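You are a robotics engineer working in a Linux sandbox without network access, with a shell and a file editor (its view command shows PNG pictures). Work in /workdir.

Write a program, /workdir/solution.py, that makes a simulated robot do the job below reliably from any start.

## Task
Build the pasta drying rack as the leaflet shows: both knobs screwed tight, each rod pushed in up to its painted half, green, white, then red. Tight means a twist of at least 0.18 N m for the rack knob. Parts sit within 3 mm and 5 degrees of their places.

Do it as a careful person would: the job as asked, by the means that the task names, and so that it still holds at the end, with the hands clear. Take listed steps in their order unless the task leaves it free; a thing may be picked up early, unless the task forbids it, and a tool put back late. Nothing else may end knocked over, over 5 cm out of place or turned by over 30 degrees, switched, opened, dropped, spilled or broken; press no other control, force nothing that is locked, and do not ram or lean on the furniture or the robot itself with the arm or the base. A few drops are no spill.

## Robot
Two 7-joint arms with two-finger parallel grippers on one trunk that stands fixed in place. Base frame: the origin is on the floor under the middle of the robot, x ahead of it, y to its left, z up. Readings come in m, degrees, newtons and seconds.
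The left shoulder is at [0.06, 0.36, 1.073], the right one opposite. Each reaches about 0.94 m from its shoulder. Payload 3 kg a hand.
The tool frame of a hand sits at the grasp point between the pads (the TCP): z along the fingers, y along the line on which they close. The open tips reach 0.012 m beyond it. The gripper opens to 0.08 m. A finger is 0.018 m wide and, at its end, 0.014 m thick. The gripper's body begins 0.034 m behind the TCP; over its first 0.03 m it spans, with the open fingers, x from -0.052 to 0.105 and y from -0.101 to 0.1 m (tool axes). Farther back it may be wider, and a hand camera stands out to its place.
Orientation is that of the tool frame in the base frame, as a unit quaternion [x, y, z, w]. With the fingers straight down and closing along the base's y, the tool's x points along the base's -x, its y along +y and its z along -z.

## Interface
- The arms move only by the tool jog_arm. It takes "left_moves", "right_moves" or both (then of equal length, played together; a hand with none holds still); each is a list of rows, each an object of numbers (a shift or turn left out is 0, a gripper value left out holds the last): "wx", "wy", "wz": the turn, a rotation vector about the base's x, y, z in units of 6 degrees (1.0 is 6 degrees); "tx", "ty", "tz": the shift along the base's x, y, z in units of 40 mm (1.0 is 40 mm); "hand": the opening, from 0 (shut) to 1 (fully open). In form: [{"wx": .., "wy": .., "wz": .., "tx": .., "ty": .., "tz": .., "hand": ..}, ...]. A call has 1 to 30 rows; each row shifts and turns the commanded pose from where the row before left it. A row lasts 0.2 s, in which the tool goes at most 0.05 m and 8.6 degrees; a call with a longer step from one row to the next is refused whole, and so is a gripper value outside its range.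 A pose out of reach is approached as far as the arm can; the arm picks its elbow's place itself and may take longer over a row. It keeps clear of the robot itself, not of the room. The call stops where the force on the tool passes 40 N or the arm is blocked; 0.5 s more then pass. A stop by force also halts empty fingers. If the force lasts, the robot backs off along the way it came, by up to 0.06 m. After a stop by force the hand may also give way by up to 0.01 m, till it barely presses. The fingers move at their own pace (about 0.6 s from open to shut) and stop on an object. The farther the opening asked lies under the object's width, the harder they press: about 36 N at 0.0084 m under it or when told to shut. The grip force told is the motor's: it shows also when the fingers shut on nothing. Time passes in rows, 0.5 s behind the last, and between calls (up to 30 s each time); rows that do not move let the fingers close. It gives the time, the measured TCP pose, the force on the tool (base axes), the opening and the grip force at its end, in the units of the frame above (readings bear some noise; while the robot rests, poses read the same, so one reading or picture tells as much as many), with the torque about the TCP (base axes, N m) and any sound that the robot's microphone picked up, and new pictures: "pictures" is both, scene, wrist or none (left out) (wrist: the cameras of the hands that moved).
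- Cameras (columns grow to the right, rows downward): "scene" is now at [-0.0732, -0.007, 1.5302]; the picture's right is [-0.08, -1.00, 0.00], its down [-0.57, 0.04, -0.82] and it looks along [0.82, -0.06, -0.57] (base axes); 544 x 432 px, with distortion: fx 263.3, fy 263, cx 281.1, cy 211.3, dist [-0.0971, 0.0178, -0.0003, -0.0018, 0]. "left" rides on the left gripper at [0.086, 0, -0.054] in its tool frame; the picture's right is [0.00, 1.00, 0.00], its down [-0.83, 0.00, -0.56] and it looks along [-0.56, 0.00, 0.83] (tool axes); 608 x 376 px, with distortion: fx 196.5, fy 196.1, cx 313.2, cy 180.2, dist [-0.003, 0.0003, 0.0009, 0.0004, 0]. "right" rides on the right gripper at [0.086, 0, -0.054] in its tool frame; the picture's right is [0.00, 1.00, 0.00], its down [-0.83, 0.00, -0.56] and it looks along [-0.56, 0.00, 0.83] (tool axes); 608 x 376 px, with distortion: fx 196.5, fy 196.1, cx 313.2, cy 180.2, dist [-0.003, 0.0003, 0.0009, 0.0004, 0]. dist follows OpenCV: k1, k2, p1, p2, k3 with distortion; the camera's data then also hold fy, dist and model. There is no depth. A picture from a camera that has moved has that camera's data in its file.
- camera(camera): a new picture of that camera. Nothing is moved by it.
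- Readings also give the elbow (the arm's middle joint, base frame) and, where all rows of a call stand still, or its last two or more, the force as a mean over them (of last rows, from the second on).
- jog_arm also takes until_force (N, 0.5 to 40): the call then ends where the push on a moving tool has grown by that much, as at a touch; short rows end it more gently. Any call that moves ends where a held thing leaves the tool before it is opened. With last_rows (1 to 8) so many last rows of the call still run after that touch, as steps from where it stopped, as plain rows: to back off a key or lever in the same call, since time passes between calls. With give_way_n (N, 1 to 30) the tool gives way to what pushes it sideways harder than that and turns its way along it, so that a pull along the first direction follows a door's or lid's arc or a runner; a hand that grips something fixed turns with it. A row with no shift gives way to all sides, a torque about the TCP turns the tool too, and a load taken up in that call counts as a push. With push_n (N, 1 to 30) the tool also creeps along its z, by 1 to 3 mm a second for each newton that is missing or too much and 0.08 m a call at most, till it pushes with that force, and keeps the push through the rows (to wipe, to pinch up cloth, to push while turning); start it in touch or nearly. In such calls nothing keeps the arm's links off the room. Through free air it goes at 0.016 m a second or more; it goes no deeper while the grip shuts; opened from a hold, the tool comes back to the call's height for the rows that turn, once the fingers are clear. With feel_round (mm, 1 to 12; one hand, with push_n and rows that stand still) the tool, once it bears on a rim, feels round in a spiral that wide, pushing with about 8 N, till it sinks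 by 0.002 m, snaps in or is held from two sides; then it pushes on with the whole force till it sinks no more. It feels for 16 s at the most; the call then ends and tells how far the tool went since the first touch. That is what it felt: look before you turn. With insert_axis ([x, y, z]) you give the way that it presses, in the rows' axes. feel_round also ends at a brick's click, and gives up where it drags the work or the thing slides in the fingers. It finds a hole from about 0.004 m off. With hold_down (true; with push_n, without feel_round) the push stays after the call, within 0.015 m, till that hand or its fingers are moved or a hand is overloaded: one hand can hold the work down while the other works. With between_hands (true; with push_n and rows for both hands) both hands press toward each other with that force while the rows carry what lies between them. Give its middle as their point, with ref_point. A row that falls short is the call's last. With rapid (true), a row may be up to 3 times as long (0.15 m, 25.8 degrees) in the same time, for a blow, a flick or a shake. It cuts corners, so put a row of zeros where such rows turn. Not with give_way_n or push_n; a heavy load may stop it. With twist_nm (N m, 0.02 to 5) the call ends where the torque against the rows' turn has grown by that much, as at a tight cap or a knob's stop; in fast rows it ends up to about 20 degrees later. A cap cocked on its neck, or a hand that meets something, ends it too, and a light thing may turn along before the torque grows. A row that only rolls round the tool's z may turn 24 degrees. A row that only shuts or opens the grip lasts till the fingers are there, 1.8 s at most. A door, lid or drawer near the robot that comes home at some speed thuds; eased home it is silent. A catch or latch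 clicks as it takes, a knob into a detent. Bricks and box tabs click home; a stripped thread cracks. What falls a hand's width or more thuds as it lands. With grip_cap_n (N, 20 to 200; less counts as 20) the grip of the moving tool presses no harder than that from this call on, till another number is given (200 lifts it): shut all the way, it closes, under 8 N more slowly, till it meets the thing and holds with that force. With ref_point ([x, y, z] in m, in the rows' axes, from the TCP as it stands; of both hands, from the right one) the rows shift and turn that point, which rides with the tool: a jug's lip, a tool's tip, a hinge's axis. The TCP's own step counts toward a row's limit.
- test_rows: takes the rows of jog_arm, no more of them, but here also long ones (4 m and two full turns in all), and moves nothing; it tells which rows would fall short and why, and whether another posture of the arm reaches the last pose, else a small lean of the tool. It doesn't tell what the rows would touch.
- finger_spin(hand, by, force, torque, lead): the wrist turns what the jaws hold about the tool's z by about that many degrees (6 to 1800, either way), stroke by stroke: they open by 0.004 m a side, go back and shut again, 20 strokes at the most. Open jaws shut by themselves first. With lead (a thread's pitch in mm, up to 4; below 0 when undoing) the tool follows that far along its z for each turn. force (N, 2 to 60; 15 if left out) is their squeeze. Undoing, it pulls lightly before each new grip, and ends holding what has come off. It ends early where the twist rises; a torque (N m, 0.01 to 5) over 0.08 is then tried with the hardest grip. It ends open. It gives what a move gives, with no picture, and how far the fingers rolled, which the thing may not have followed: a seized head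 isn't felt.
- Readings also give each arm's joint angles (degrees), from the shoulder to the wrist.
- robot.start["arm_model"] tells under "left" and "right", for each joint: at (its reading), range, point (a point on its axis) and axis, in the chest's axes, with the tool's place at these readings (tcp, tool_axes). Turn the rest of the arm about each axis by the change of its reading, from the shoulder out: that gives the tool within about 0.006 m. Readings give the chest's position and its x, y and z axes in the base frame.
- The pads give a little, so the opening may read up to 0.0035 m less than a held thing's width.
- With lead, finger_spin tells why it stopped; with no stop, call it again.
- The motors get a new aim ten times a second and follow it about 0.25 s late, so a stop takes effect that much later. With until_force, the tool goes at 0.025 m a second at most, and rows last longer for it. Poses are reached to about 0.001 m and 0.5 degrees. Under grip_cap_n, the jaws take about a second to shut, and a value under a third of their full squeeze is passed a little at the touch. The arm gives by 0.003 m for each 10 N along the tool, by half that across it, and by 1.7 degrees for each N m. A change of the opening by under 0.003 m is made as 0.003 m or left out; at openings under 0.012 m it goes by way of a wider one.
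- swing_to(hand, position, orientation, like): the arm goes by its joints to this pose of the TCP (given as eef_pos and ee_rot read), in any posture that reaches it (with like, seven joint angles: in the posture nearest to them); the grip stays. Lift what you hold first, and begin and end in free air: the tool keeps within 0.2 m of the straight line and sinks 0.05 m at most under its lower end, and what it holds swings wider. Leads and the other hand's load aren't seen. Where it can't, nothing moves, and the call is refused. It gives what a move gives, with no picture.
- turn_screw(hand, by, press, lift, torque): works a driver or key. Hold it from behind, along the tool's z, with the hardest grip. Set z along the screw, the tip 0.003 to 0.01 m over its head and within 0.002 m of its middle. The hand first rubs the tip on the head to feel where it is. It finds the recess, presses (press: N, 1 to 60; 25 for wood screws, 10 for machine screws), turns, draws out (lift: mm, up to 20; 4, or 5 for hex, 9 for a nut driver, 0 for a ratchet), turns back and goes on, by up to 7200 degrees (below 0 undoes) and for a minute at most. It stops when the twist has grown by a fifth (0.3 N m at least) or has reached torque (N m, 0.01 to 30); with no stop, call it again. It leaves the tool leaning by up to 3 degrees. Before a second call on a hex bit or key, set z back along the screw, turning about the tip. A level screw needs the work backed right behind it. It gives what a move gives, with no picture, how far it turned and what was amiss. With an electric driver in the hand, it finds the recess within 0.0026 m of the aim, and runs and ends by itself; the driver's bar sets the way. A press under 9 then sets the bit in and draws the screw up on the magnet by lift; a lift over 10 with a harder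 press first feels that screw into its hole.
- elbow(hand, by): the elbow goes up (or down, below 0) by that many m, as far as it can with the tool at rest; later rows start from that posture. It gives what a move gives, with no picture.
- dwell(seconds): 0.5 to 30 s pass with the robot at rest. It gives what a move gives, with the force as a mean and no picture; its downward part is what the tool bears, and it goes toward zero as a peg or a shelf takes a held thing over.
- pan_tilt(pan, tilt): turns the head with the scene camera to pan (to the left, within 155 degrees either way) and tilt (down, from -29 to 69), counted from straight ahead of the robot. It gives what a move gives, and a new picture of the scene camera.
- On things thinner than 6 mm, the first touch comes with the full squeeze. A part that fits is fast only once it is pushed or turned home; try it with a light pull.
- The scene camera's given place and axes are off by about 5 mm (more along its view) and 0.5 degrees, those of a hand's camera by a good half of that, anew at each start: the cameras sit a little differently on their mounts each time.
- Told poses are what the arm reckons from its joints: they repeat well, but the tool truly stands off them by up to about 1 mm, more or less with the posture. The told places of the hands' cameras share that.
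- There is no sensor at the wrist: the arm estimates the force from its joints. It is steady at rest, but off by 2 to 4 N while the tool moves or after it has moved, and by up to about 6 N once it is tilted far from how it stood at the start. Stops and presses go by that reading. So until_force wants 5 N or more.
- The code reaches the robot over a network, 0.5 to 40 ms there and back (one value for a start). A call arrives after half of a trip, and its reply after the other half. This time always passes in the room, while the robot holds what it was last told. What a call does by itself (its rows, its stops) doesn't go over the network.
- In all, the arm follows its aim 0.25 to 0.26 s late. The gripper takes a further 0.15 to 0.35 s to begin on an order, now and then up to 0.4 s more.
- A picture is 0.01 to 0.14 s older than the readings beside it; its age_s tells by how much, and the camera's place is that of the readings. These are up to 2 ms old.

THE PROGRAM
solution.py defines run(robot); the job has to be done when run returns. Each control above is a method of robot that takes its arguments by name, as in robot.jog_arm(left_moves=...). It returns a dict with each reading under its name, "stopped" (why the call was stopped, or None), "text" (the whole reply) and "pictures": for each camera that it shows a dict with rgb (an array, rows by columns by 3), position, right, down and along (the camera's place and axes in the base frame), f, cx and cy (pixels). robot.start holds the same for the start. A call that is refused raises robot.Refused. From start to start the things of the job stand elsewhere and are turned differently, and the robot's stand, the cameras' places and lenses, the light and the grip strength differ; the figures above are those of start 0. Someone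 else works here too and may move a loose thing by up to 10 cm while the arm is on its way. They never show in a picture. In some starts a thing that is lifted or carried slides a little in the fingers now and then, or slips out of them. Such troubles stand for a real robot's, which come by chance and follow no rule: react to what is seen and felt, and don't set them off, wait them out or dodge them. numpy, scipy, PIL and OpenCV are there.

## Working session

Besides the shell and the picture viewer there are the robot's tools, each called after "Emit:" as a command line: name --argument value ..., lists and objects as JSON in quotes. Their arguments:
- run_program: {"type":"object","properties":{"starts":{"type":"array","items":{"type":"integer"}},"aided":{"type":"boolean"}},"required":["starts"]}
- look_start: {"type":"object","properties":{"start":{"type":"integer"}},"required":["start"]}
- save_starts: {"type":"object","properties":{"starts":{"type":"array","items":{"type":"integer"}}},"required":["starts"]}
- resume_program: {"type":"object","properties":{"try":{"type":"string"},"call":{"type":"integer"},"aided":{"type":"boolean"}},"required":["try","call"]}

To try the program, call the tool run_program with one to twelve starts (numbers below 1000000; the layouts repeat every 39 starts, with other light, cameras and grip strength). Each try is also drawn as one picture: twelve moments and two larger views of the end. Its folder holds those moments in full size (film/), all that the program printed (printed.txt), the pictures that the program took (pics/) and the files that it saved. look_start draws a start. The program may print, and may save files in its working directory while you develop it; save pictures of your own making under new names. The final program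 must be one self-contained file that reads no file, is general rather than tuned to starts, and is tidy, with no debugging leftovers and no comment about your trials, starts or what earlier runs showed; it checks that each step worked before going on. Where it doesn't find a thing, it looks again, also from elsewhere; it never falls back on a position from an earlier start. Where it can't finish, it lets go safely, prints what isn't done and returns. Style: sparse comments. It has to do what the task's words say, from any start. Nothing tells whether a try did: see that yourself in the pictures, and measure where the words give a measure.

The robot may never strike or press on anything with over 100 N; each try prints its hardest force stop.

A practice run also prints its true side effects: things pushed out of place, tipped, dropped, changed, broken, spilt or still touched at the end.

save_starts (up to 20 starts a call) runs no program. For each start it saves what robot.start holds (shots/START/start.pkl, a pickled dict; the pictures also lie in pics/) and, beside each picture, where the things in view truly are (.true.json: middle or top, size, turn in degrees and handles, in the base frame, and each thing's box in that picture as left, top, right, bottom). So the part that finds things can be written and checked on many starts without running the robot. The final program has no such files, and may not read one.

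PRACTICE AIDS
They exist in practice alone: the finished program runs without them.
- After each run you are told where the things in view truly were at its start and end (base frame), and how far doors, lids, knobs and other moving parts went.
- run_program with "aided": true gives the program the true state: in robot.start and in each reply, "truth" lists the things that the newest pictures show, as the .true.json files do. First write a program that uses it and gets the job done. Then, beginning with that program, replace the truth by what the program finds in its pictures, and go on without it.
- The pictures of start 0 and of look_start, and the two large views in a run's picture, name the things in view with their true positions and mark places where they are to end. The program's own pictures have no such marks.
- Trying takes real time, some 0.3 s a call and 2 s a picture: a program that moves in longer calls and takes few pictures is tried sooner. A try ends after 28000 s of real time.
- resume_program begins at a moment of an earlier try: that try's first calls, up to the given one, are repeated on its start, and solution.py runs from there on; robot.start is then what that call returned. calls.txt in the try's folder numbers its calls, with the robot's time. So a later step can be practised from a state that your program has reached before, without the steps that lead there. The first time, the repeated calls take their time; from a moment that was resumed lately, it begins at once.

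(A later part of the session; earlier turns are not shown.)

```bash
cd /workdir; cat > lay.py <<'E'
import json,pickle,numpy as np
for i in range(39):
    T=json.load(open(f'shots/{i}/pics/000_scene.true.json'))['things']
    d=pickle.load(open(f'shots/{i}/start.pkl','rb'))
    g=lambda n:[t for t in T if t['name']==n]
    s=f'{i:2d} '
    for n in ['pasta rack base','rack rail','post board','rod board']:
        t=g(n)[0]; s+=f"{n[:6]} {t['centre'][0]:.3f} {t['centre'][1]:+.3f} {t['centre'][2]:.3f} {t['yaw']:4.0f}| "
    rods=sorted([t for t in T if 'drying rod' in t['name']],key=lambda t:-t['centre'][1])
    s+=''.join(t['name'][0] for t in rods)
    s+=' f %.0f %.0f %.0f'%tuple(d['pictures'][c]['f'] for c in ['scene','left','right'])
    print(s, len(T))
E
python3 lay.py; python3 - <<'E'
import json,pickle,numpy as np
from scipy.spatial.transform import Rotation as R
np.set_printoptions(precision=4,suppress=True,linewidth=200)
S=set()
for i in range(39):
    T=json.load(open(f'/workdir/shots/{i}/pics/000_scene.true.json'))['things']
    for t in T: S.add((t['name'],tuple(t['size']),tuple(t['foot_top_z'])))
    d=pickle.load(open(f'/workdir/shots/{i}/start.pkl','rb'))
    if i<14:
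      for h in ['left','right']:
        p=d['pictures'][h]; r=R.from_quat(d[h+'_ee_rot']).as_matrix()
        print(i,h,np.array(d[h+'_eef_pos']),r.T@(p['position']-d[h+'_eef_pos']),r.T@p['along'],p['rgb'].shape,p['cx'],p['cy'],p['dist'][:2])
for s in sorted(S): print(s)
E
```

```text
 0 pasta  0.820 +0.033 0.779  -90| rack r 0.682 +0.033 0.797  -90| post b 0.735 +0.353 0.783  -90| rod bo 0.714 -0.281 0.774  -91| wgrwrgw f 263 196 196 16
 1 pasta  0.820 +0.033 0.779  -90| rack r 0.682 +0.033 0.797  -90| post b 0.735 +0.353 0.783  -90| rod bo 0.728 -0.276 0.774  -89| wgrwrgw f 257 196 196 16
0 left [0.5785 0.1355 1.0485] [ 0.0858  0.0018 -0.0545] [-0.5635 -0.0006  0.8261] (376, 608, 3) 313.2 180.2 [-0.003   0.0003]
0 right [ 0.47   -0.3233  1.0791] [ 0.0861 -0.     -0.0542] [-0.5635 -0.0011  0.8261] (376, 608, 3) 313.2 180.2 [-0.003   0.0003]
1 left [0.6464 0.2529 1.0497] [ 0.0865  0.0016 -0.0544] [-0.5624  0.0001  0.8269] (376, 608, 3) 313.2 180.2 [-0.003   0.0003]
1 right [ 0.4818 -0.2553  1.0914] [ 0.0863  0.0001 -0.0546] [-0.5624  0.0001  0.8269] (376, 608, 3) 313.2 180.2 [-0.003   0.0003]
2 left [0.4801 0.3225 1.076 ] [ 0.0867  0.0016 -0.0547] [-0.5633 -0.0003  0.8263] (376, 608, 3) 313.2 180.2 [-0.003   0.0003]
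2 right [ 0.6728 -0.1782  1.0554] [ 0.0848  0.0001 -0.0527] [-0.562   0.0002  0.8271] (376, 608, 3) 313.2 180.2 [-0.003   0.0003]
3 left [0.5804 0.2966 1.1487] [ 0.0847  0.001  -0.0545] [-0.5621 -0.0016  0.8271] (376, 608, 3) 313.2 180.2 [-0.003   0.0003]
3 right [ 0.5933 -0.2231  1.1407] [ 0.0863 -0.0004 -0.0543] [-0.5618 -0.0009  0.8272] (376, 608, 3) 313.2 180.2 [-0.003   0.0003]
4 left [0.5831 0.1803 1.0556] [ 0.0873  0.002  -0.0547] [-0.5629  0.0002  0.8266] (376, 608, 3) 313.2 180.2 [-0.003   0.0003]
4 right [ 0.4674 -0.2145  1.0521] [ 0.0861  0.0003 -0.0545] [-0.5625  0.0003  0.8268] (376, 608, 3) 313.2 180.2 [-0.003   0.0003]
5 left [0.5866 0.16   1.0629] [ 0.0871  0.0018 -0.0546] [-0.5634  0.0007  0.8262] (376, 608, 3) 313.2 180.2 [-0.003   0.0003]
5 right [ 0.589  -0.351   1.0669] [ 0.0863  0.0003 -0.0543] [-0.5629  0.0003  0.8264] (376, 608, 3) 313.2 180.2 [-0.003   0.0003]
6 left [0.6711 0.1751 1.048 ] [ 0.0856  0.0017 -0.0545] [-0.5618 -0.0012  0.8272] (376, 608, 3) 313.2 180.2 [-0.003   0.0003]
6 right [ 0.4654 -0.2425  1.1301] [ 0.0861  0.0003 -0.0544] [-0.5624 -0.0007  0.8269] (376, 608, 3) 313.2 180.2 [-0.003   0.0003]
7 left [0.6194 0.231  1.1477] [ 0.0872  0.0015 -0.0544] [-0.562   0.0013  0.8271] (376, 608, 3) 313.2 180.2 [-0.003   0.0003]
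7 right [ 0.5814 -0.2887  1.1423] [ 0.0863  0.0002 -0.054 ] [-0.5622  0.0014  0.827 ] (376, 608, 3) 313.2 180.2 [-0.003   0.0003]
8 left [0.5884 0.1975 1.0429] [ 0.0866 -0.0018 -0.0544] [-0.5635 -0.0028  0.8261] (376, 608, 3) 313.2 180.2 [-0.003   0.0003]
8 right [ 0.5472 -0.2741  1.0496] [ 0.0864  0.0002 -0.0543] [-0.5625 -0.0029  0.8267] (376, 608, 3) 313.2 180.2 [-0.003   0.0003]
9 left [0.6439 0.2085 1.0721] [ 0.0863 -0.0022 -0.0547] [-0.5635  0.      0.8261] (376, 608, 3) 313.2 180.2 [-0.003   0.0003]
9 right [ 0.5716 -0.3039  1.0625] [ 0.0864 -0.0002 -0.0543] [-0.5638  0.0006  0.8258] (376, 608, 3) 313.2 180.2 [-0.003   0.0003]
10 left [0.5042 0.2058 1.1079] [ 0.0877  0.0005 -0.0544] [-0.5627 -0.0014  0.8267] (376, 608, 3) 313.2 180.2 [-0.003   0.0003]
10 right [ 0.4788 -0.1994  1.0982] [ 0.0862  0.0001 -0.0544] [-0.5625 -0.0013  0.8268] (376, 608, 3) 313.2 180.2 [-0.003   0.0003]
11 left [0.5767 0.1426 1.0812] [ 0.0849 -0.0008 -0.0544] [-0.5638  0.0004  0.826 ] (376, 608, 3) 313.2 180.2 [-0.003   0.0003]
11 right [ 0.56   -0.2923  1.1068] [ 0.0861 -0.0002 -0.054 ] [-0.5623  0.      0.8269] (376, 608, 3) 313.2 180.2 [-0.003   0.0003]
12 left [0.5915 0.1632 1.0678] [ 0.0852 -0.0015 -0.0547] [-0.5616 -0.0001  0.8275] (376, 608, 3) 313.2 180.2 [-0.003   0.0003]
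12 right [ 0.5303 -0.2306  1.1464] [ 0.0861 -0.0002 -0.0546] [-0.5612  0.0018  0.8276] (376, 608, 3) 313.2 180.2 [-0.003   0.0003]
13 left [0.5638 0.2525 1.0784] [ 0.0842  0.0003 -0.0542] [-0.5643  0.0011  0.8256] (376, 608, 3) 313.2 180.2 [-0.003   0.0003]
13 right [ 0.6303 -0.2606  1.057 ] [ 0.086  -0.0001 -0.0544] [-0.5637  0.0011  0.826 ] (376, 608, 3) 313.2 180.2 [-0.003   0.0003]
('green drying rod', (0.015, 0.015, 0.236), (0.781, 0.799))
('pasta rack base', (0.34, 0.14, 0.038), (0.76, 0.798))
('pasta rack leaflet', (0.42, 0.193, 0.265), (0.76, 1.025))
('post board', (0.2, 0.22, 0.047), (0.76, 0.807))
('rack knob', (0.032, 0.032, 0.027), (0.794, 0.821))
('rack post', (0.024, 0.024, 0.229), (0.776, 1.005))
('rack rail', (0.315, 0.026, 0.03), (0.782, 0.812))
('rail board', (0.34, 0.07, 0.022), (0.76, 0.782))
('red drying rod', (0.015, 0.015, 0.236), (0.781, 0.799))
('rod board', (0.242, 0.29, 0.028), (0.76, 0.788))
('white drying rod', (0.015, 0.015, 0.236), (0.781, 0.799))Traceback (most recent call last):
  File "/workdir/lay.py", line 8, in <module>
    t=g(n)[0]; s+=f"{n[:6]} {t['centre'][0]:.3f} {t['centre'][1]:+.3f} {t['centre'][2]:.3f} {t['yaw']:4.0f}| "
      ~~~~^^^
IndexError: list index out of range
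```

Emit:
look_start --start 1

```text
t: 0.0
left_eef_pos: [0.6464, 0.2529, 1.0497]
left_ee_rot: [0.0, 1.0, 0.0, 0.0]
left_contact_force: [0.0, -0.3, 0.0]
left_wrist_torque: [0.01, 0.01, 0.0]
left_opening: 0.0799
left_finger_force: 0.1
left_joint angles: [6.4, 9.3, 4.2, 109.9, -0.8, 60.9, 10.9]
left_elbow: [0.1909, 0.3388, 1.3719]
right_eef_pos: [0.4818, -0.2553, 1.0914]
right_ee_rot: [0.0, 1.0, 0.0, 0.0]
right_contact_force: [0.0, 0.0, 0.0]
right_wrist_torque: [0.0, 0.01, 0.0]
right_opening: 0.0799
right_finger_force: 0.0
right_joint angles: [5.5, -20.7, 7.8, 137.3, 3.1, 63.3, 11.4]
right_elbow: [0.0242, -0.352, 1.3971]
chest position: [0.0, -0.0001, 1.073]
chest axes: [[1.0, 0.0, 0.0], [0.0, 1.0, 0.0], [0.0, 0.0, 1.0]]
head pan, tilt: [1.4, 39.6]
pictures: runs/003_start1/pics/000_scene.png, runs/003_start1/pics/000_right.png, runs/003_start1/pics/000_left.png
```

```bash
cd /workdir; cat > lay.py <<'E'
import json,pickle,numpy as np
def things(i):
    T={}
    for c in ['scene','left','right']:
        for t in json.load(open(f'/workdir/shots/{i}/pics/000_{c}.true.json'))['things']:
            T[(t['name'],tuple(t['centre']))]=t
    return list(T.values())
if __name__=='__main__':
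  for i in range(39):
    T=things(i)
    d=pickle.load(open(f'shots/{i}/start.pkl','rb'))
    g=lambda n:[t for t in T if t['name']==n]
    s=f'{i:2d} '
    for n in ['pasta rack base','rack rail','post board','rod board','pasta rack leaflet']:
        if not g(n): s+='--- |'; continue
        t=g(n)[0]; s+=f"{t['centre'][0]:.3f} {t['centre'][1]:+.3f} {t['yaw']:4.0f}| "
    rods=sorted([t for t in T if 'drying rod' in t['name']],key=lambda t:-t['centre'][1])
    s+=''.join(t['name'][0] for t in rods)
    print(s, len(T))
E
python3 lay.py
```

```text
 0 0.820 +0.033  -90| 0.682 +0.033  -90| 0.735 +0.353  -90| 0.714 -0.281  -91| --- |wgrwrgw 16
 1 0.820 +0.033  -90| 0.682 +0.033  -90| 0.735 +0.353  -90| 0.728 -0.276  -89| --- |wgrwrgw 16
 2 --- |0.682 +0.233  -90| --- |0.735 -0.087  -90| --- |wgrwrgw 14
 3 --- |0.682 +0.133  -90| 0.735 +0.453  -90| 0.731 -0.178  -90| --- |wgrwrgw 15
 4 0.820 +0.133  -90| 0.682 +0.133  -90| 0.735 +0.453  -90| 0.735 -0.187  -90| --- |wgrwrgw 16
 5 0.820 +0.033  -90| 0.682 +0.033  -90| 0.735 +0.353  -90| 0.704 -0.278  -91| --- |wgrwrgw 16
 6 0.820 +0.083  -90| 0.682 +0.083  -90| 0.735 +0.403  -90| --- |1.045 +0.083  -90| wgrwrgw 16
 7 --- |0.732 +0.033  -90| 0.785 +0.353  -90| 0.808 -0.281  -89| --- |wgrwrgw 15
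 8 0.820 +0.033  -90| 0.682 +0.033  -90| 0.735 +0.353  -90| 0.735 -0.287  -90| --- |wgrwrgw 16
 9 0.870 +0.083  -90| 0.732 +0.083  -90| 0.774 +0.399  -89| 0.771 -0.229  -88| --- |wgrwrgw 16
10 --- |0.682 +0.133  -90| --- |0.735 -0.187  -90| --- |wgrwrgw 14
11 0.820 +0.033  -90| 0.682 +0.033  -90| 0.735 +0.353  -90| 0.702 -0.278  -88| --- |wgrwrgw 16
12 0.820 +0.083  -90| 0.682 +0.083  -90| 0.735 +0.403  -90| 0.718 -0.233  -91| --- |wgrwrgw 16
13 0.820 +0.183  -90| 0.682 +0.183  -90| 0.718 +0.500  -88| 0.735 -0.137  -90| --- |wgrwrgw 16
14 --- |0.682 +0.083  -90| 0.735 +0.403  -90| 0.740 -0.232  -90| --- |wgrwrgw 15
15 0.820 +0.133  -90| 0.682 +0.133  -90| 0.735 +0.453  -90| 0.735 -0.187  -90| --- |wgrwrgw 16
16 --- |0.732 +0.183  -90| --- |--- |--- |wgrwrgw 13
17 --- |0.682 +0.083  -90| --- |0.749 -0.231  -89| --- |wgrwrgw 14
18 --- |0.682 +0.083  -90| --- |0.735 -0.237  -90| --- |wgrwrgw 14
19 0.820 +0.233  -90| 0.682 +0.233  -90| 0.735 +0.553  -90| 0.735 -0.087  -90| --- |wgrwrgw 16
20 0.820 +0.083  -90| 0.682 +0.083  -90| 0.735 +0.403  -90| 0.735 -0.237  -90| --- |wgrwrgw 16
21 0.820 +0.083  -90| 0.682 +0.083  -90| 0.735 +0.403  -90| 0.716 -0.227  -91| --- |wgrwrgw 16
22 0.820 +0.133  -90| 0.682 +0.133  -90| 0.735 +0.453  -90| 0.735 -0.187  -90| --- |wgrwrgw 16
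23 --- |0.732 +0.133  -90| 0.785 +0.453  -90| 0.785 -0.187  -90| --- |wgrwrgw 15
24 0.820 +0.033  -90| 0.682 +0.033  -90| 0.722 +0.348  -88| 0.762 -0.279  -91| --- |wgrwrgw 16
25 --- |0.732 +0.133  -90| --- |0.785 -0.187  -90| --- |wgrwrgw 14
26 --- |0.732 +0.183  -90| --- |0.778 -0.133  -91| --- |wgrwrgw 14
27 --- |0.732 +0.133  -90| --- |0.785 -0.187  -90| --- |wgrwrgw 14
28 --- |0.732 +0.183  -90| --- |0.795 -0.127  -89| --- |wgrwrgw 14
29 0.820 +0.133  -90| 0.682 +0.133  -90| 0.735 +0.453  -90| 0.735 -0.187  -90| --- |wgrwrgw 16
30 --- |0.682 +0.183  -90| --- |0.719 -0.125  -90| --- |wgrwrgw 14
31 0.820 +0.133  -90| 0.682 +0.133  -90| 0.735 +0.453  -90| 0.735 -0.187  -90| --- |wgrwrgw 16
32 0.820 +0.183  -90| 0.682 +0.183  -90| 0.735 +0.503  -90| 0.726 -0.130  -92| --- |wgrwrgw 16
33 0.820 +0.133  -90| 0.682 +0.133  -90| --- |0.735 -0.187  -90| --- |wgrwrgw 15
34 --- |0.732 +0.133  -90| --- |0.758 -0.184  -90| --- |wgrwrgw 13
35 --- |0.732 +0.033  -90| --- |--- |--- |wgrwrgw 13
36 0.820 +0.033  -90| 0.682 +0.033  -90| 0.735 +0.353  -90| 0.735 -0.287  -90| --- |wgrwrgw 16
37 0.820 +0.133  -90| 0.682 +0.133  -90| 0.735 +0.453  -90| 0.735 -0.187  -90| --- |wgrwrgw 16
38 0.870 +0.133  -90| 0.732 +0.133  -90| 0.785 +0.453  -90| --- |--- |wgrwrgw 15
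```

View /workdir/runs/003_start1/pics/000_left.png

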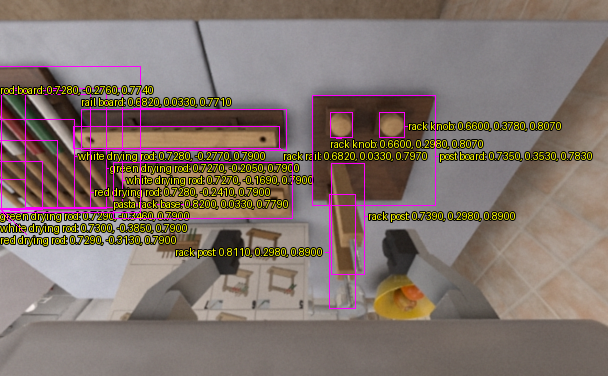

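```bash
cd /workdir; mkdir -p parts; cat > parts/dev_base.py <<'E'
import pickle
import numpy as np
import cv2
from scipy.spatial.transform import Rotation as Rot
np.set_printoptions(precision=4, suppress=True, linewidth=200)
DOWN = np.diag([-1.0, 1.0, -1.0])
def rz(d): return Rot.from_euler('z', d, degrees=True).as_matrix()
def ry(d): return Rot.from_euler('y', d, degrees=True).as_matrix()
def rx(d): return Rot.from_euler('x', d, degrees=True).as_matrix()
def ori(lean=0, yaw=0, roll=0): return rz(yaw) @ ry(-lean) @ DOWN @ rz(roll)
class Bot:
    def __init__(s, robot):
        s.r = robot; s.last = robot.start; s.log = []; s.n = 0
    def call(s, name, **kw):
        s.last = getattr(s.r, name)(**kw); s.n += 1
        return s.last
    def pos(s, h): return np.array(s.last[h + '_eef_pos'])
    def rot(s, h): return Rot.from_quat(s.last[h + '_ee_rot']).as_matrix()
    def rows(s, h, p, R=None, step=0.045, turn=8.0, hand=None):
        d = np.array(p) - s.pos(h)
        w = np.zeros(3) if R is None else Rot.from_matrix(R @ s.rot(h).T).as_rotvec(degrees=True)
        n = int(max(1, np.ceil(np.linalg.norm(d) / step), np.ceil(np.linalg.norm(w) / turn)))
        row = dict(zip(['tx', 'ty', 'tz', 'wx', 'wy', 'wz'], map(float, np.r_[d / n / 0.04, w / n / 6])))
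        if hand is not None: row['hand'] = hand
        return [dict(row) for _ in range(n)]
    def move(s, h, p, R=None, step=0.045, turn=8.0, hand=None, tag='', **kw):
        rows = s.rows(h, p, R, step, turn, hand)
        for i in range(0, len(rows), 30):
            s.call('jog_arm', **{h + '_moves': rows[i:i + 30]}, **kw)
            if s.last['stopped']: break
        s.show(h, tag + ' err %s' % ((s.pos(h) - p) * 1000).round(1) + ('' if R is None else ' %s' % Rot.from_matrix(s.rot(h) @ R.T).as_rotvec(degrees=True).round(1)))
        return s.last
    def show(s, h, tag=''):
        L = s.last
        known = ('t:', 'left_', 'right_', 'chest', 'head')
        extra = ' | '.join(l for l in L['text'].split('\n') if not l.startswith(known))
        print(s.n, 't%.0f' % L['t'], h[0], tag, s.pos(h), 'F', L[h + '_contact_force'], 'T', L[h + '_wrist_torque'], 'o', L[h + '_opening'], L[h + '_finger_force'], 'q', np.round(L[h + '_joint angles']).astype(int), extra)
    def grip(s, h, v, **kw):
        s.call('jog_arm', **{h + '_moves': [{'hand': v}]}, **kw); s.show(h, 'grip')
    def snap(s, cam, tag=''):
        st = s.last
        out = s.r.camera(camera=cam); s.n += 1
        p = dict(out['pictures'][cam]); p['cam'] = cam; p['tag'] = tag
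        p['state'] = {k: v for k, v in st.items() if k not in ('pictures', 'arm_model')}
        p['truth'] = out.get('truth')
        s.log.append(p)
        pickle.dump(s.log, open('snaps.pkl', 'wb'))
        return p
E
cat > parts/ex1.py <<'E'
def run(robot):
    b = Bot(robot)
    out = robot.camera(camera='left'); print(out.keys(), out['text'])
    b.move('left', [0.78, 0.1, 1.0], ori(45)); b.snap('left', 'leaf')
    b.move('left', [0.88, 0.13, 0.99], ori(45)); b.snap('left', 'leaf')
    b.move('left', [0.88, 0.05, 0.93], ori(45, -20)); b.snap('left', 'leaf')
    b.move('left', [0.80, 0.173, 0.86], ori(10)); b.snap('left', 'sock')
    b.move('left', [0.66, 0.14, 0.86], ori(10)); b.snap('left', 'rail')
    b.move('left', [0.62, 0.14, 0.86], ori(30)); b.snap('left', 'rail')
    b.move('left', [0.62, 0.298, 0.87], ori(20)); b.snap('left', 'knob')
    b.move('left', [0.66, 0.298, 0.95], ori(45)); b.snap('left', 'post')
    b.move('left', [0.68, 0.34, 0.96], ori(55)); b.snap('left', 'post')
    b.move('right', [0.68, -0.28, 0.9], ori(0)); b.snap('right', 'rods')
    b.move('right', [0.70, -0.1, 1.0], ori(45, 20))
    b.move('right', [0.86, -0.05, 0.98], ori(45, 20)); b.snap('right', 'leaf')
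    print(robot.test_rows(left_moves=b.rows('left', [0.87, 0.173, 1.02], ori(0)))['text'])
E
cat parts/dev_base.py parts/ex1.py > solution.py
```

```text
(no output)
```

Emit:
run_program --starts '[0]' --aided true

```text
start 0: the program ran to its end; ended at 22 s after 25 calls; force stops 0; side effects: none; picture: runs/004_start0/film.png
truly, at the start (base frame, m): rack post middle [0.739, 0.298, 0.89], turned -90.0 degrees; rack post middle [0.811, 0.298, 0.89], turned -90.0 degrees; rack rail middle [0.682, 0.033, 0.797], turned -90.0 degrees; green drying rod middle [0.715, -0.21, 0.79], turned -91.0 degrees; green drying rod middle [0.712, -0.352, 0.79], turned -91.0 degrees; white drying rod middle [0.715, -0.174, 0.79], turned -91.0 degrees; white drying rod middle [0.714, -0.282, 0.79], turned -91.0 degrees; white drying rod middle [0.712, -0.39, 0.79], turned -91.0 degrees; red drying rod middle [0.714, -0.246, 0.79], turned -91.0 degrees; red drying rod middle [0.713, -0.318, 0.79], turned -91.0 degrees; rack knob middle [0.66, 0.378, 0.807], turned -90.0 degrees; rack knob middle [0.66, 0.298, 0.807], turned -90.0 degrees; rail board middle [0.682, 0.033, 0.771], turned -90.0 degrees; pasta rack base middle [0.82, 0.033, 0.779], turned -90.0 degrees; post board middle [0.735, 0.353, 0.783], turned -90.0 degrees; rod board middle [0.714, -0.281, 0.774], turned -91.0 degrees
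truly, at the end (base frame, m): rack post middle [0.739, 0.298, 0.89], turned -90.0 degrees; rack post middle [0.811, 0.298, 0.89], turned -90.0 degrees; rack rail middle [0.682, 0.033, 0.797], turned -90.0 degrees; green drying rod middle [0.715, -0.21, 0.79], turned -91.0 degrees; green drying rod middle [0.712, -0.352, 0.79], turned -91.0 degrees; white drying rod middle [0.715, -0.174, 0.79], turned -91.0 degrees; white drying rod middle [0.714, -0.282, 0.79], turned -91.0 degrees; white drying rod middle [0.712, -0.39, 0.79], turned -91.0 degrees; red drying rod middle [0.714, -0.246, 0.79], turned -91.0 degrees; red drying rod middle [0.713, -0.318, 0.79], turned -91.0 degrees; rack knob middle [0.66, 0.298, 0.807], turned -90.0 degrees; post board middle [0.735, 0.353, 0.783], turned -90.0 degrees; pasta rack base middle [0.82, 0.033, 0.779], turned -90.0 degrees; pasta rack leaflet middle [1.045, 0.033, 0.893], turned -90.0 degrees; rail board middle [0.682, 0.033, 0.771], turned -90.0 degrees; rod board middle [0.714, -0.281, 0.774], turned -91.0 degrees
 -0.4, -1.8] T [0.06, 0.03, 0.02] o 0.08 0.1 q [ 11  58  12  68 -31  11  22] left joints allow a turn about the tool's z of: [240.0, -150.0]
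7 t6 l  err [ 0.2 -0.2  0.3] [-0.4  0.1  0.1] [0.8002 0.1728 0.8603] F [0.0, -0.8, -0.9] T [0.1, -0.16, 0.04] o 0.08 0.1 q [  3  49  15  80 -18  44  25] left joints allow a turn about the tool's z of: [250.0, -120.0]
9 t8 l  err [-0.6  0.5  0. ] [-0.2  0.   0.1] [0.6594 0.1405 0.86  ] F [0.8, -0.5, -0.4] T [0.12, 0.07, 0.06] o 0.08 0.1 q [  4  30  16 114 -22  29  37] left joints allow a turn about the tool's z of: [270.0, -130.0]
11 t10 l  err [1.6 0.9 0.1] [ 0.4  0.2 -0.1] [0.6216 0.1409 0.8601] F [-0.1, -0.5, -1.7] T [0.01, -0.09, 0.16] o 0.08 0.1 q [ 35  26 -19 126 -61   2  80] left joints allow a turn about the tool's z of: [300.0, -150.0]
13 t11 l  err [-0.2 -0.9  0.2] [-0.2 -0.2 -0.3] [0.6198 0.2971 0.8702] F [-0.2, -0.6, -0.7] T [-0.02, -0.09, 0.22] o 0.08 0.0 q [ -9  18  12 136 -33   7  32] left joints allow a turn about the tool's z of: [270.0, -160.0]
15 t13 l  err [-0.2 -0.8 -0.6] [-0.   0.1  0.1] [0.6598 0.2972 0.9494] F [1.6, -0.3, -2.0] T [-0.02, 0.04, 0.06] o 0.08 0.1 q [ 58  31 -63 134 -50 -27  65] left joints allow a turn about the tool's z of: [290.0, -180.0]
17 t15 l  err [-3.6 -8.2 -1.7] [0.1 2.1 0.1] [0.6764 0.3318 0.9583] F [0.1, 0.2, -2.0] T [-0.04, -0.04, 0.08] o 0.08 0.0 q [ 32  23 -33 139 -11 -32  20] left hand out of reach, approached as far as the arm can: row 2 (row 2: joint 6 at its end (1 is at the shoulder); short by 0.009 m and 2.0 degrees) | left joints allow a turn about the tool's z of: [230.0, -130.0]
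19 t17 r  err [-0.1 -0.1 -0.1] [0.  0.  0.1] [ 0.6799 -0.2801  0.8999] F [-0.6, -0.7, 2.3] T [0.13, -0.12, -0.11] o 0.08 0.0 q [  2  25   5 110  -3  44   9] right joints allow a turn about the tool's z of: [140.0, -250.0]
21 t20 r  err [ 1.  -1.1 -0.7] [ 0.4  0.2 -0.3] [ 0.701  -0.1011  0.9993] F [-2.1, 0.4, 3.4] T [0.03, -0.11, -0.15] o 0.08 0.1 q [ 26  20  -7 122 -18  -8  20] right joints allow a turn about the tool's z of: [180.0, -280.0]
22 t22 r  err [-0.6  0.8  1.3] [-0.1 -0.   0.1] [ 0.8594 -0.0492  0.9813] F [-1.9, 0.8, 2.6] T [0.05, -0.02, -0.24] o 0.08 0.0 q [ 17  48   5  78 -15  10  12] right joints allow a turn about the tool's z of: [150.0, -250.0]
left hand would fall short: row 7 (row 7: the arm is stretched; short by 0.023 m and 5.0 degrees; no clear posture reaches the last pose from here; it does with the tool turned by [0.0, -30.0, 0.0] degrees about the base axes)
```

```bash
cd /workdir; ls runs/004_start0 runs/004_start0/pics; head -30 runs/004_start0/printed.txt | cut -c1-400; cat > mont.py <<'E'
import sys,pickle,numpy as np,cv2
def mont(ims,out,cols=2,scale=1.5):
    ims=[cv2.resize(i,None,fx=scale,fy=scale,interpolation=cv2.INTER_CUBIC) for i in ims]
    h=max(i.shape[0] for i in ims); w=max(i.shape[1] for i in ims)
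    rows=(len(ims)+cols-1)//cols
    W=np.zeros((h*rows,w*cols,3),np.uint8)
    for k,i in enumerate(ims): W[k//cols*h:k//cols*h+i.shape[0],k%cols*w:k%cols*w+i.shape[1]]=i
    cv2.imwrite(out,W[:,:,::-1])
if __name__=='__main__':
    L=pickle.load(open(sys.argv[1]+'/snaps.pkl','rb'))
    idx=[int(a) for a in sys.argv[2].split(',')]
    sc=float(sys.argv[3]) if len(sys.argv)>3 else 1.5
    cols=int(sys.argv[4]) if len(sys.argv)>4 else 2
    mont([np.ascontiguousarray(L[i]['rgb'][::-1,::-1] if L[i]['down'][2]>0 else L[i]['rgb']) for i in idx],'/workdir/v/m.png',min(cols,len(idx)),sc)
E
python3 mont.py runs/004_start0 0,1,2,10 1.6; cp v/m.png v/m1.png;  python3 mont.py runs/004_start0 3,4,6,7,8,9 1.5
```

```text
runs/004_start0:
calls.txt
film
film.png
pics
printed.txt
snaps.pkl
solution.py

runs/004_start0/pics:
000_left.json
000_left.png
000_right.json
000_right.png
000_scene.json
000_scene.png
001_left.json
001_left.png
003_left.json
003_left.png
005_left.json
005_left.png
007_left.json
007_left.png
010_left.json
010_left.png
012_left.json
012_left.png
014_left.json
014_left.png
016_left.json
016_left.png
019_left.json
019_left.png
021_left.json
021_left.png
023_right.json
023_right.png
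027_right.json
027_right.png
dict_keys(['stopped', 'text', 'taken', 'truth', 'pictures']) taken
1 t2 l  err [-0.4  0.3  0.4] [0.1 0.3 0.3] [0.7796 0.1003 1.0004] F [0.3, 0.6, -0.8] T [-0.12, -0.1, -0.07] o 0.08 0.1 q [ 32  31 -16 101 -43  10  62] left joints allow a turn about the tool's z of: [280.0, -130.0]
3 t3 l  err [ 0.5  0.3 -0.4] [-0.2 -0.2 -0.3] [0.8805 0.1303 0.9896] F [0.8, -0.1, -1.1] T [0.14, -0.06, 0.13] o 0.08 0.1 q [ 18  46  -4  77 -32  15  44] left joints allow a turn about the tool's z of: [270.0, -130.0]
5 t4 l  err [ 0.  -0.7 -0.2] [ 0.3 -0.4  0.2] [0.88   0.0493 0.9298] F [1.6, -0.4, -1.8] T [0.06, 0.03, 0.02] o 0.08 0.1 q [ 11  58  12  68 -31  11  22] left joints allow a turn about the tool's z of: [240.0, -150.0]
7 t6 l  err [ 0.2 -0.2  0.3] [-0.4  0.1  0.1] [0.8002 0.1728 0.8603] F [0.0, -0.8, -0.9] T [0.1, -0.16, 0.04] o 0.08 0.1 q [  3  49  15  80 -18  44  25] left joints allow a turn about the tool's z of: [250.0, -120.0]
9 t8 l  err [-0.6  0.5  0. ] [-0.2  0.   0.1] [0.6594 0.1405 0.86  ] F [0.8, -0.5, -0.4] T [0.12, 0.07, 0.06] o 0.08 0.1 q [  4  30  16 114 -22  29  37] left joints allow a turn about the tool's z of: [270.0, -130.0]
11 t10 l  err [1.6 0.9 0.1] [ 0.4  0.2 -0.1] [0.6216 0.1409 0.8601] F [-0.1, -0.5, -1.7] T [0.01, -0.09, 0.16] o 0.08 0.1 q [ 35  26 -19 126 -61   2  80] left joints allow a turn about the tool's z of: [300.0, -150.0]
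13 t11 l  err [-0.2 -0.9  0.2] [-0.2 -0.2 -0.3] [0.6198 0.2971 0.8702] F [-0.2, -0.6, -0.7] T [-0.02, -0.09, 0.22] o 0.08 0.0 q [ -9  18  12 136 -33   7  32] left joints allow a turn about the tool's z of: [270.0, -160.0]
15 t13 l  err [-0.2 -0.8 -0.6] [-0.   0.1  0.1] [0.6598 0.2972 0.9494] F [1.6, -0.3, -2.0] T [-0.02, 0.04, 0.06] o 0.08 0.1 q [ 58  31 -63 134 -50 -27  65] left joints allow a turn about the tool's z of: [290.0, -180.0]
17 t15 l  err [-3.6 -8.2 -1.7] [0.1 2.1 0.1] [0.6764 0.3318 0.9583] F [0.1, 0.2, -2.0] T [-0.04, -0.04, 0.08] o 0.08 0.0 q [ 32  23 -33 139 -11 -32  20] left hand out of reach, approached as far as the arm can: row 2 (row 2: joint 6 at its end (1 is at the shoulder); short by 0.009 m and 2.0 degrees) | left joints allow a turn about the tool's z of: [230.0, -130.0]
19 t17 r  err [-0.1 -0.1 -0.1] [0.  0.  0.1] [ 0.6799 -0.2801  0.8999] F [-0.6, -0.7, 2.3] T [0.13, -0.12, -0.11] o 0.08 0.0 q [  2  25   5 110  -3  44   9] right joints allow a turn about the tool's z of: [140.0, -250.0]
21 t20 r  err [ 1.  -1.1 -0.7] [ 0.4  0.2 -0.3] [ 0.701  -0.1011  0.9993] F [-2.1, 0.4, 3.4] T [0.03, -0.11, -0.15] o 0.08 0.1 q [ 26  20  -7 122 -18  -8  20] right joints allow a turn about the tool's z of: [180.0, -280.0]
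22 t22 r  err [-0.6  0.8  1.3] [-0.1 -0.   0.1] [ 0.8594 -0.0492  0.9813] F [-1.9, 0.8, 2.6] T [0.05, -0.02, -0.24] o 0.08 0.0 q [ 17  48   5  78 -15  10  12] right joints allow a turn about the tool's z of: [150.0, -250.0]
left hand would fall short: row 7 (row 7: the arm is stretched; short by 0.023 m and 5.0 degrees; no clear posture reaches the last pose from here; it does with the tool turned by [0.0, -30.0, 0.0] degrees about the base axes)
```

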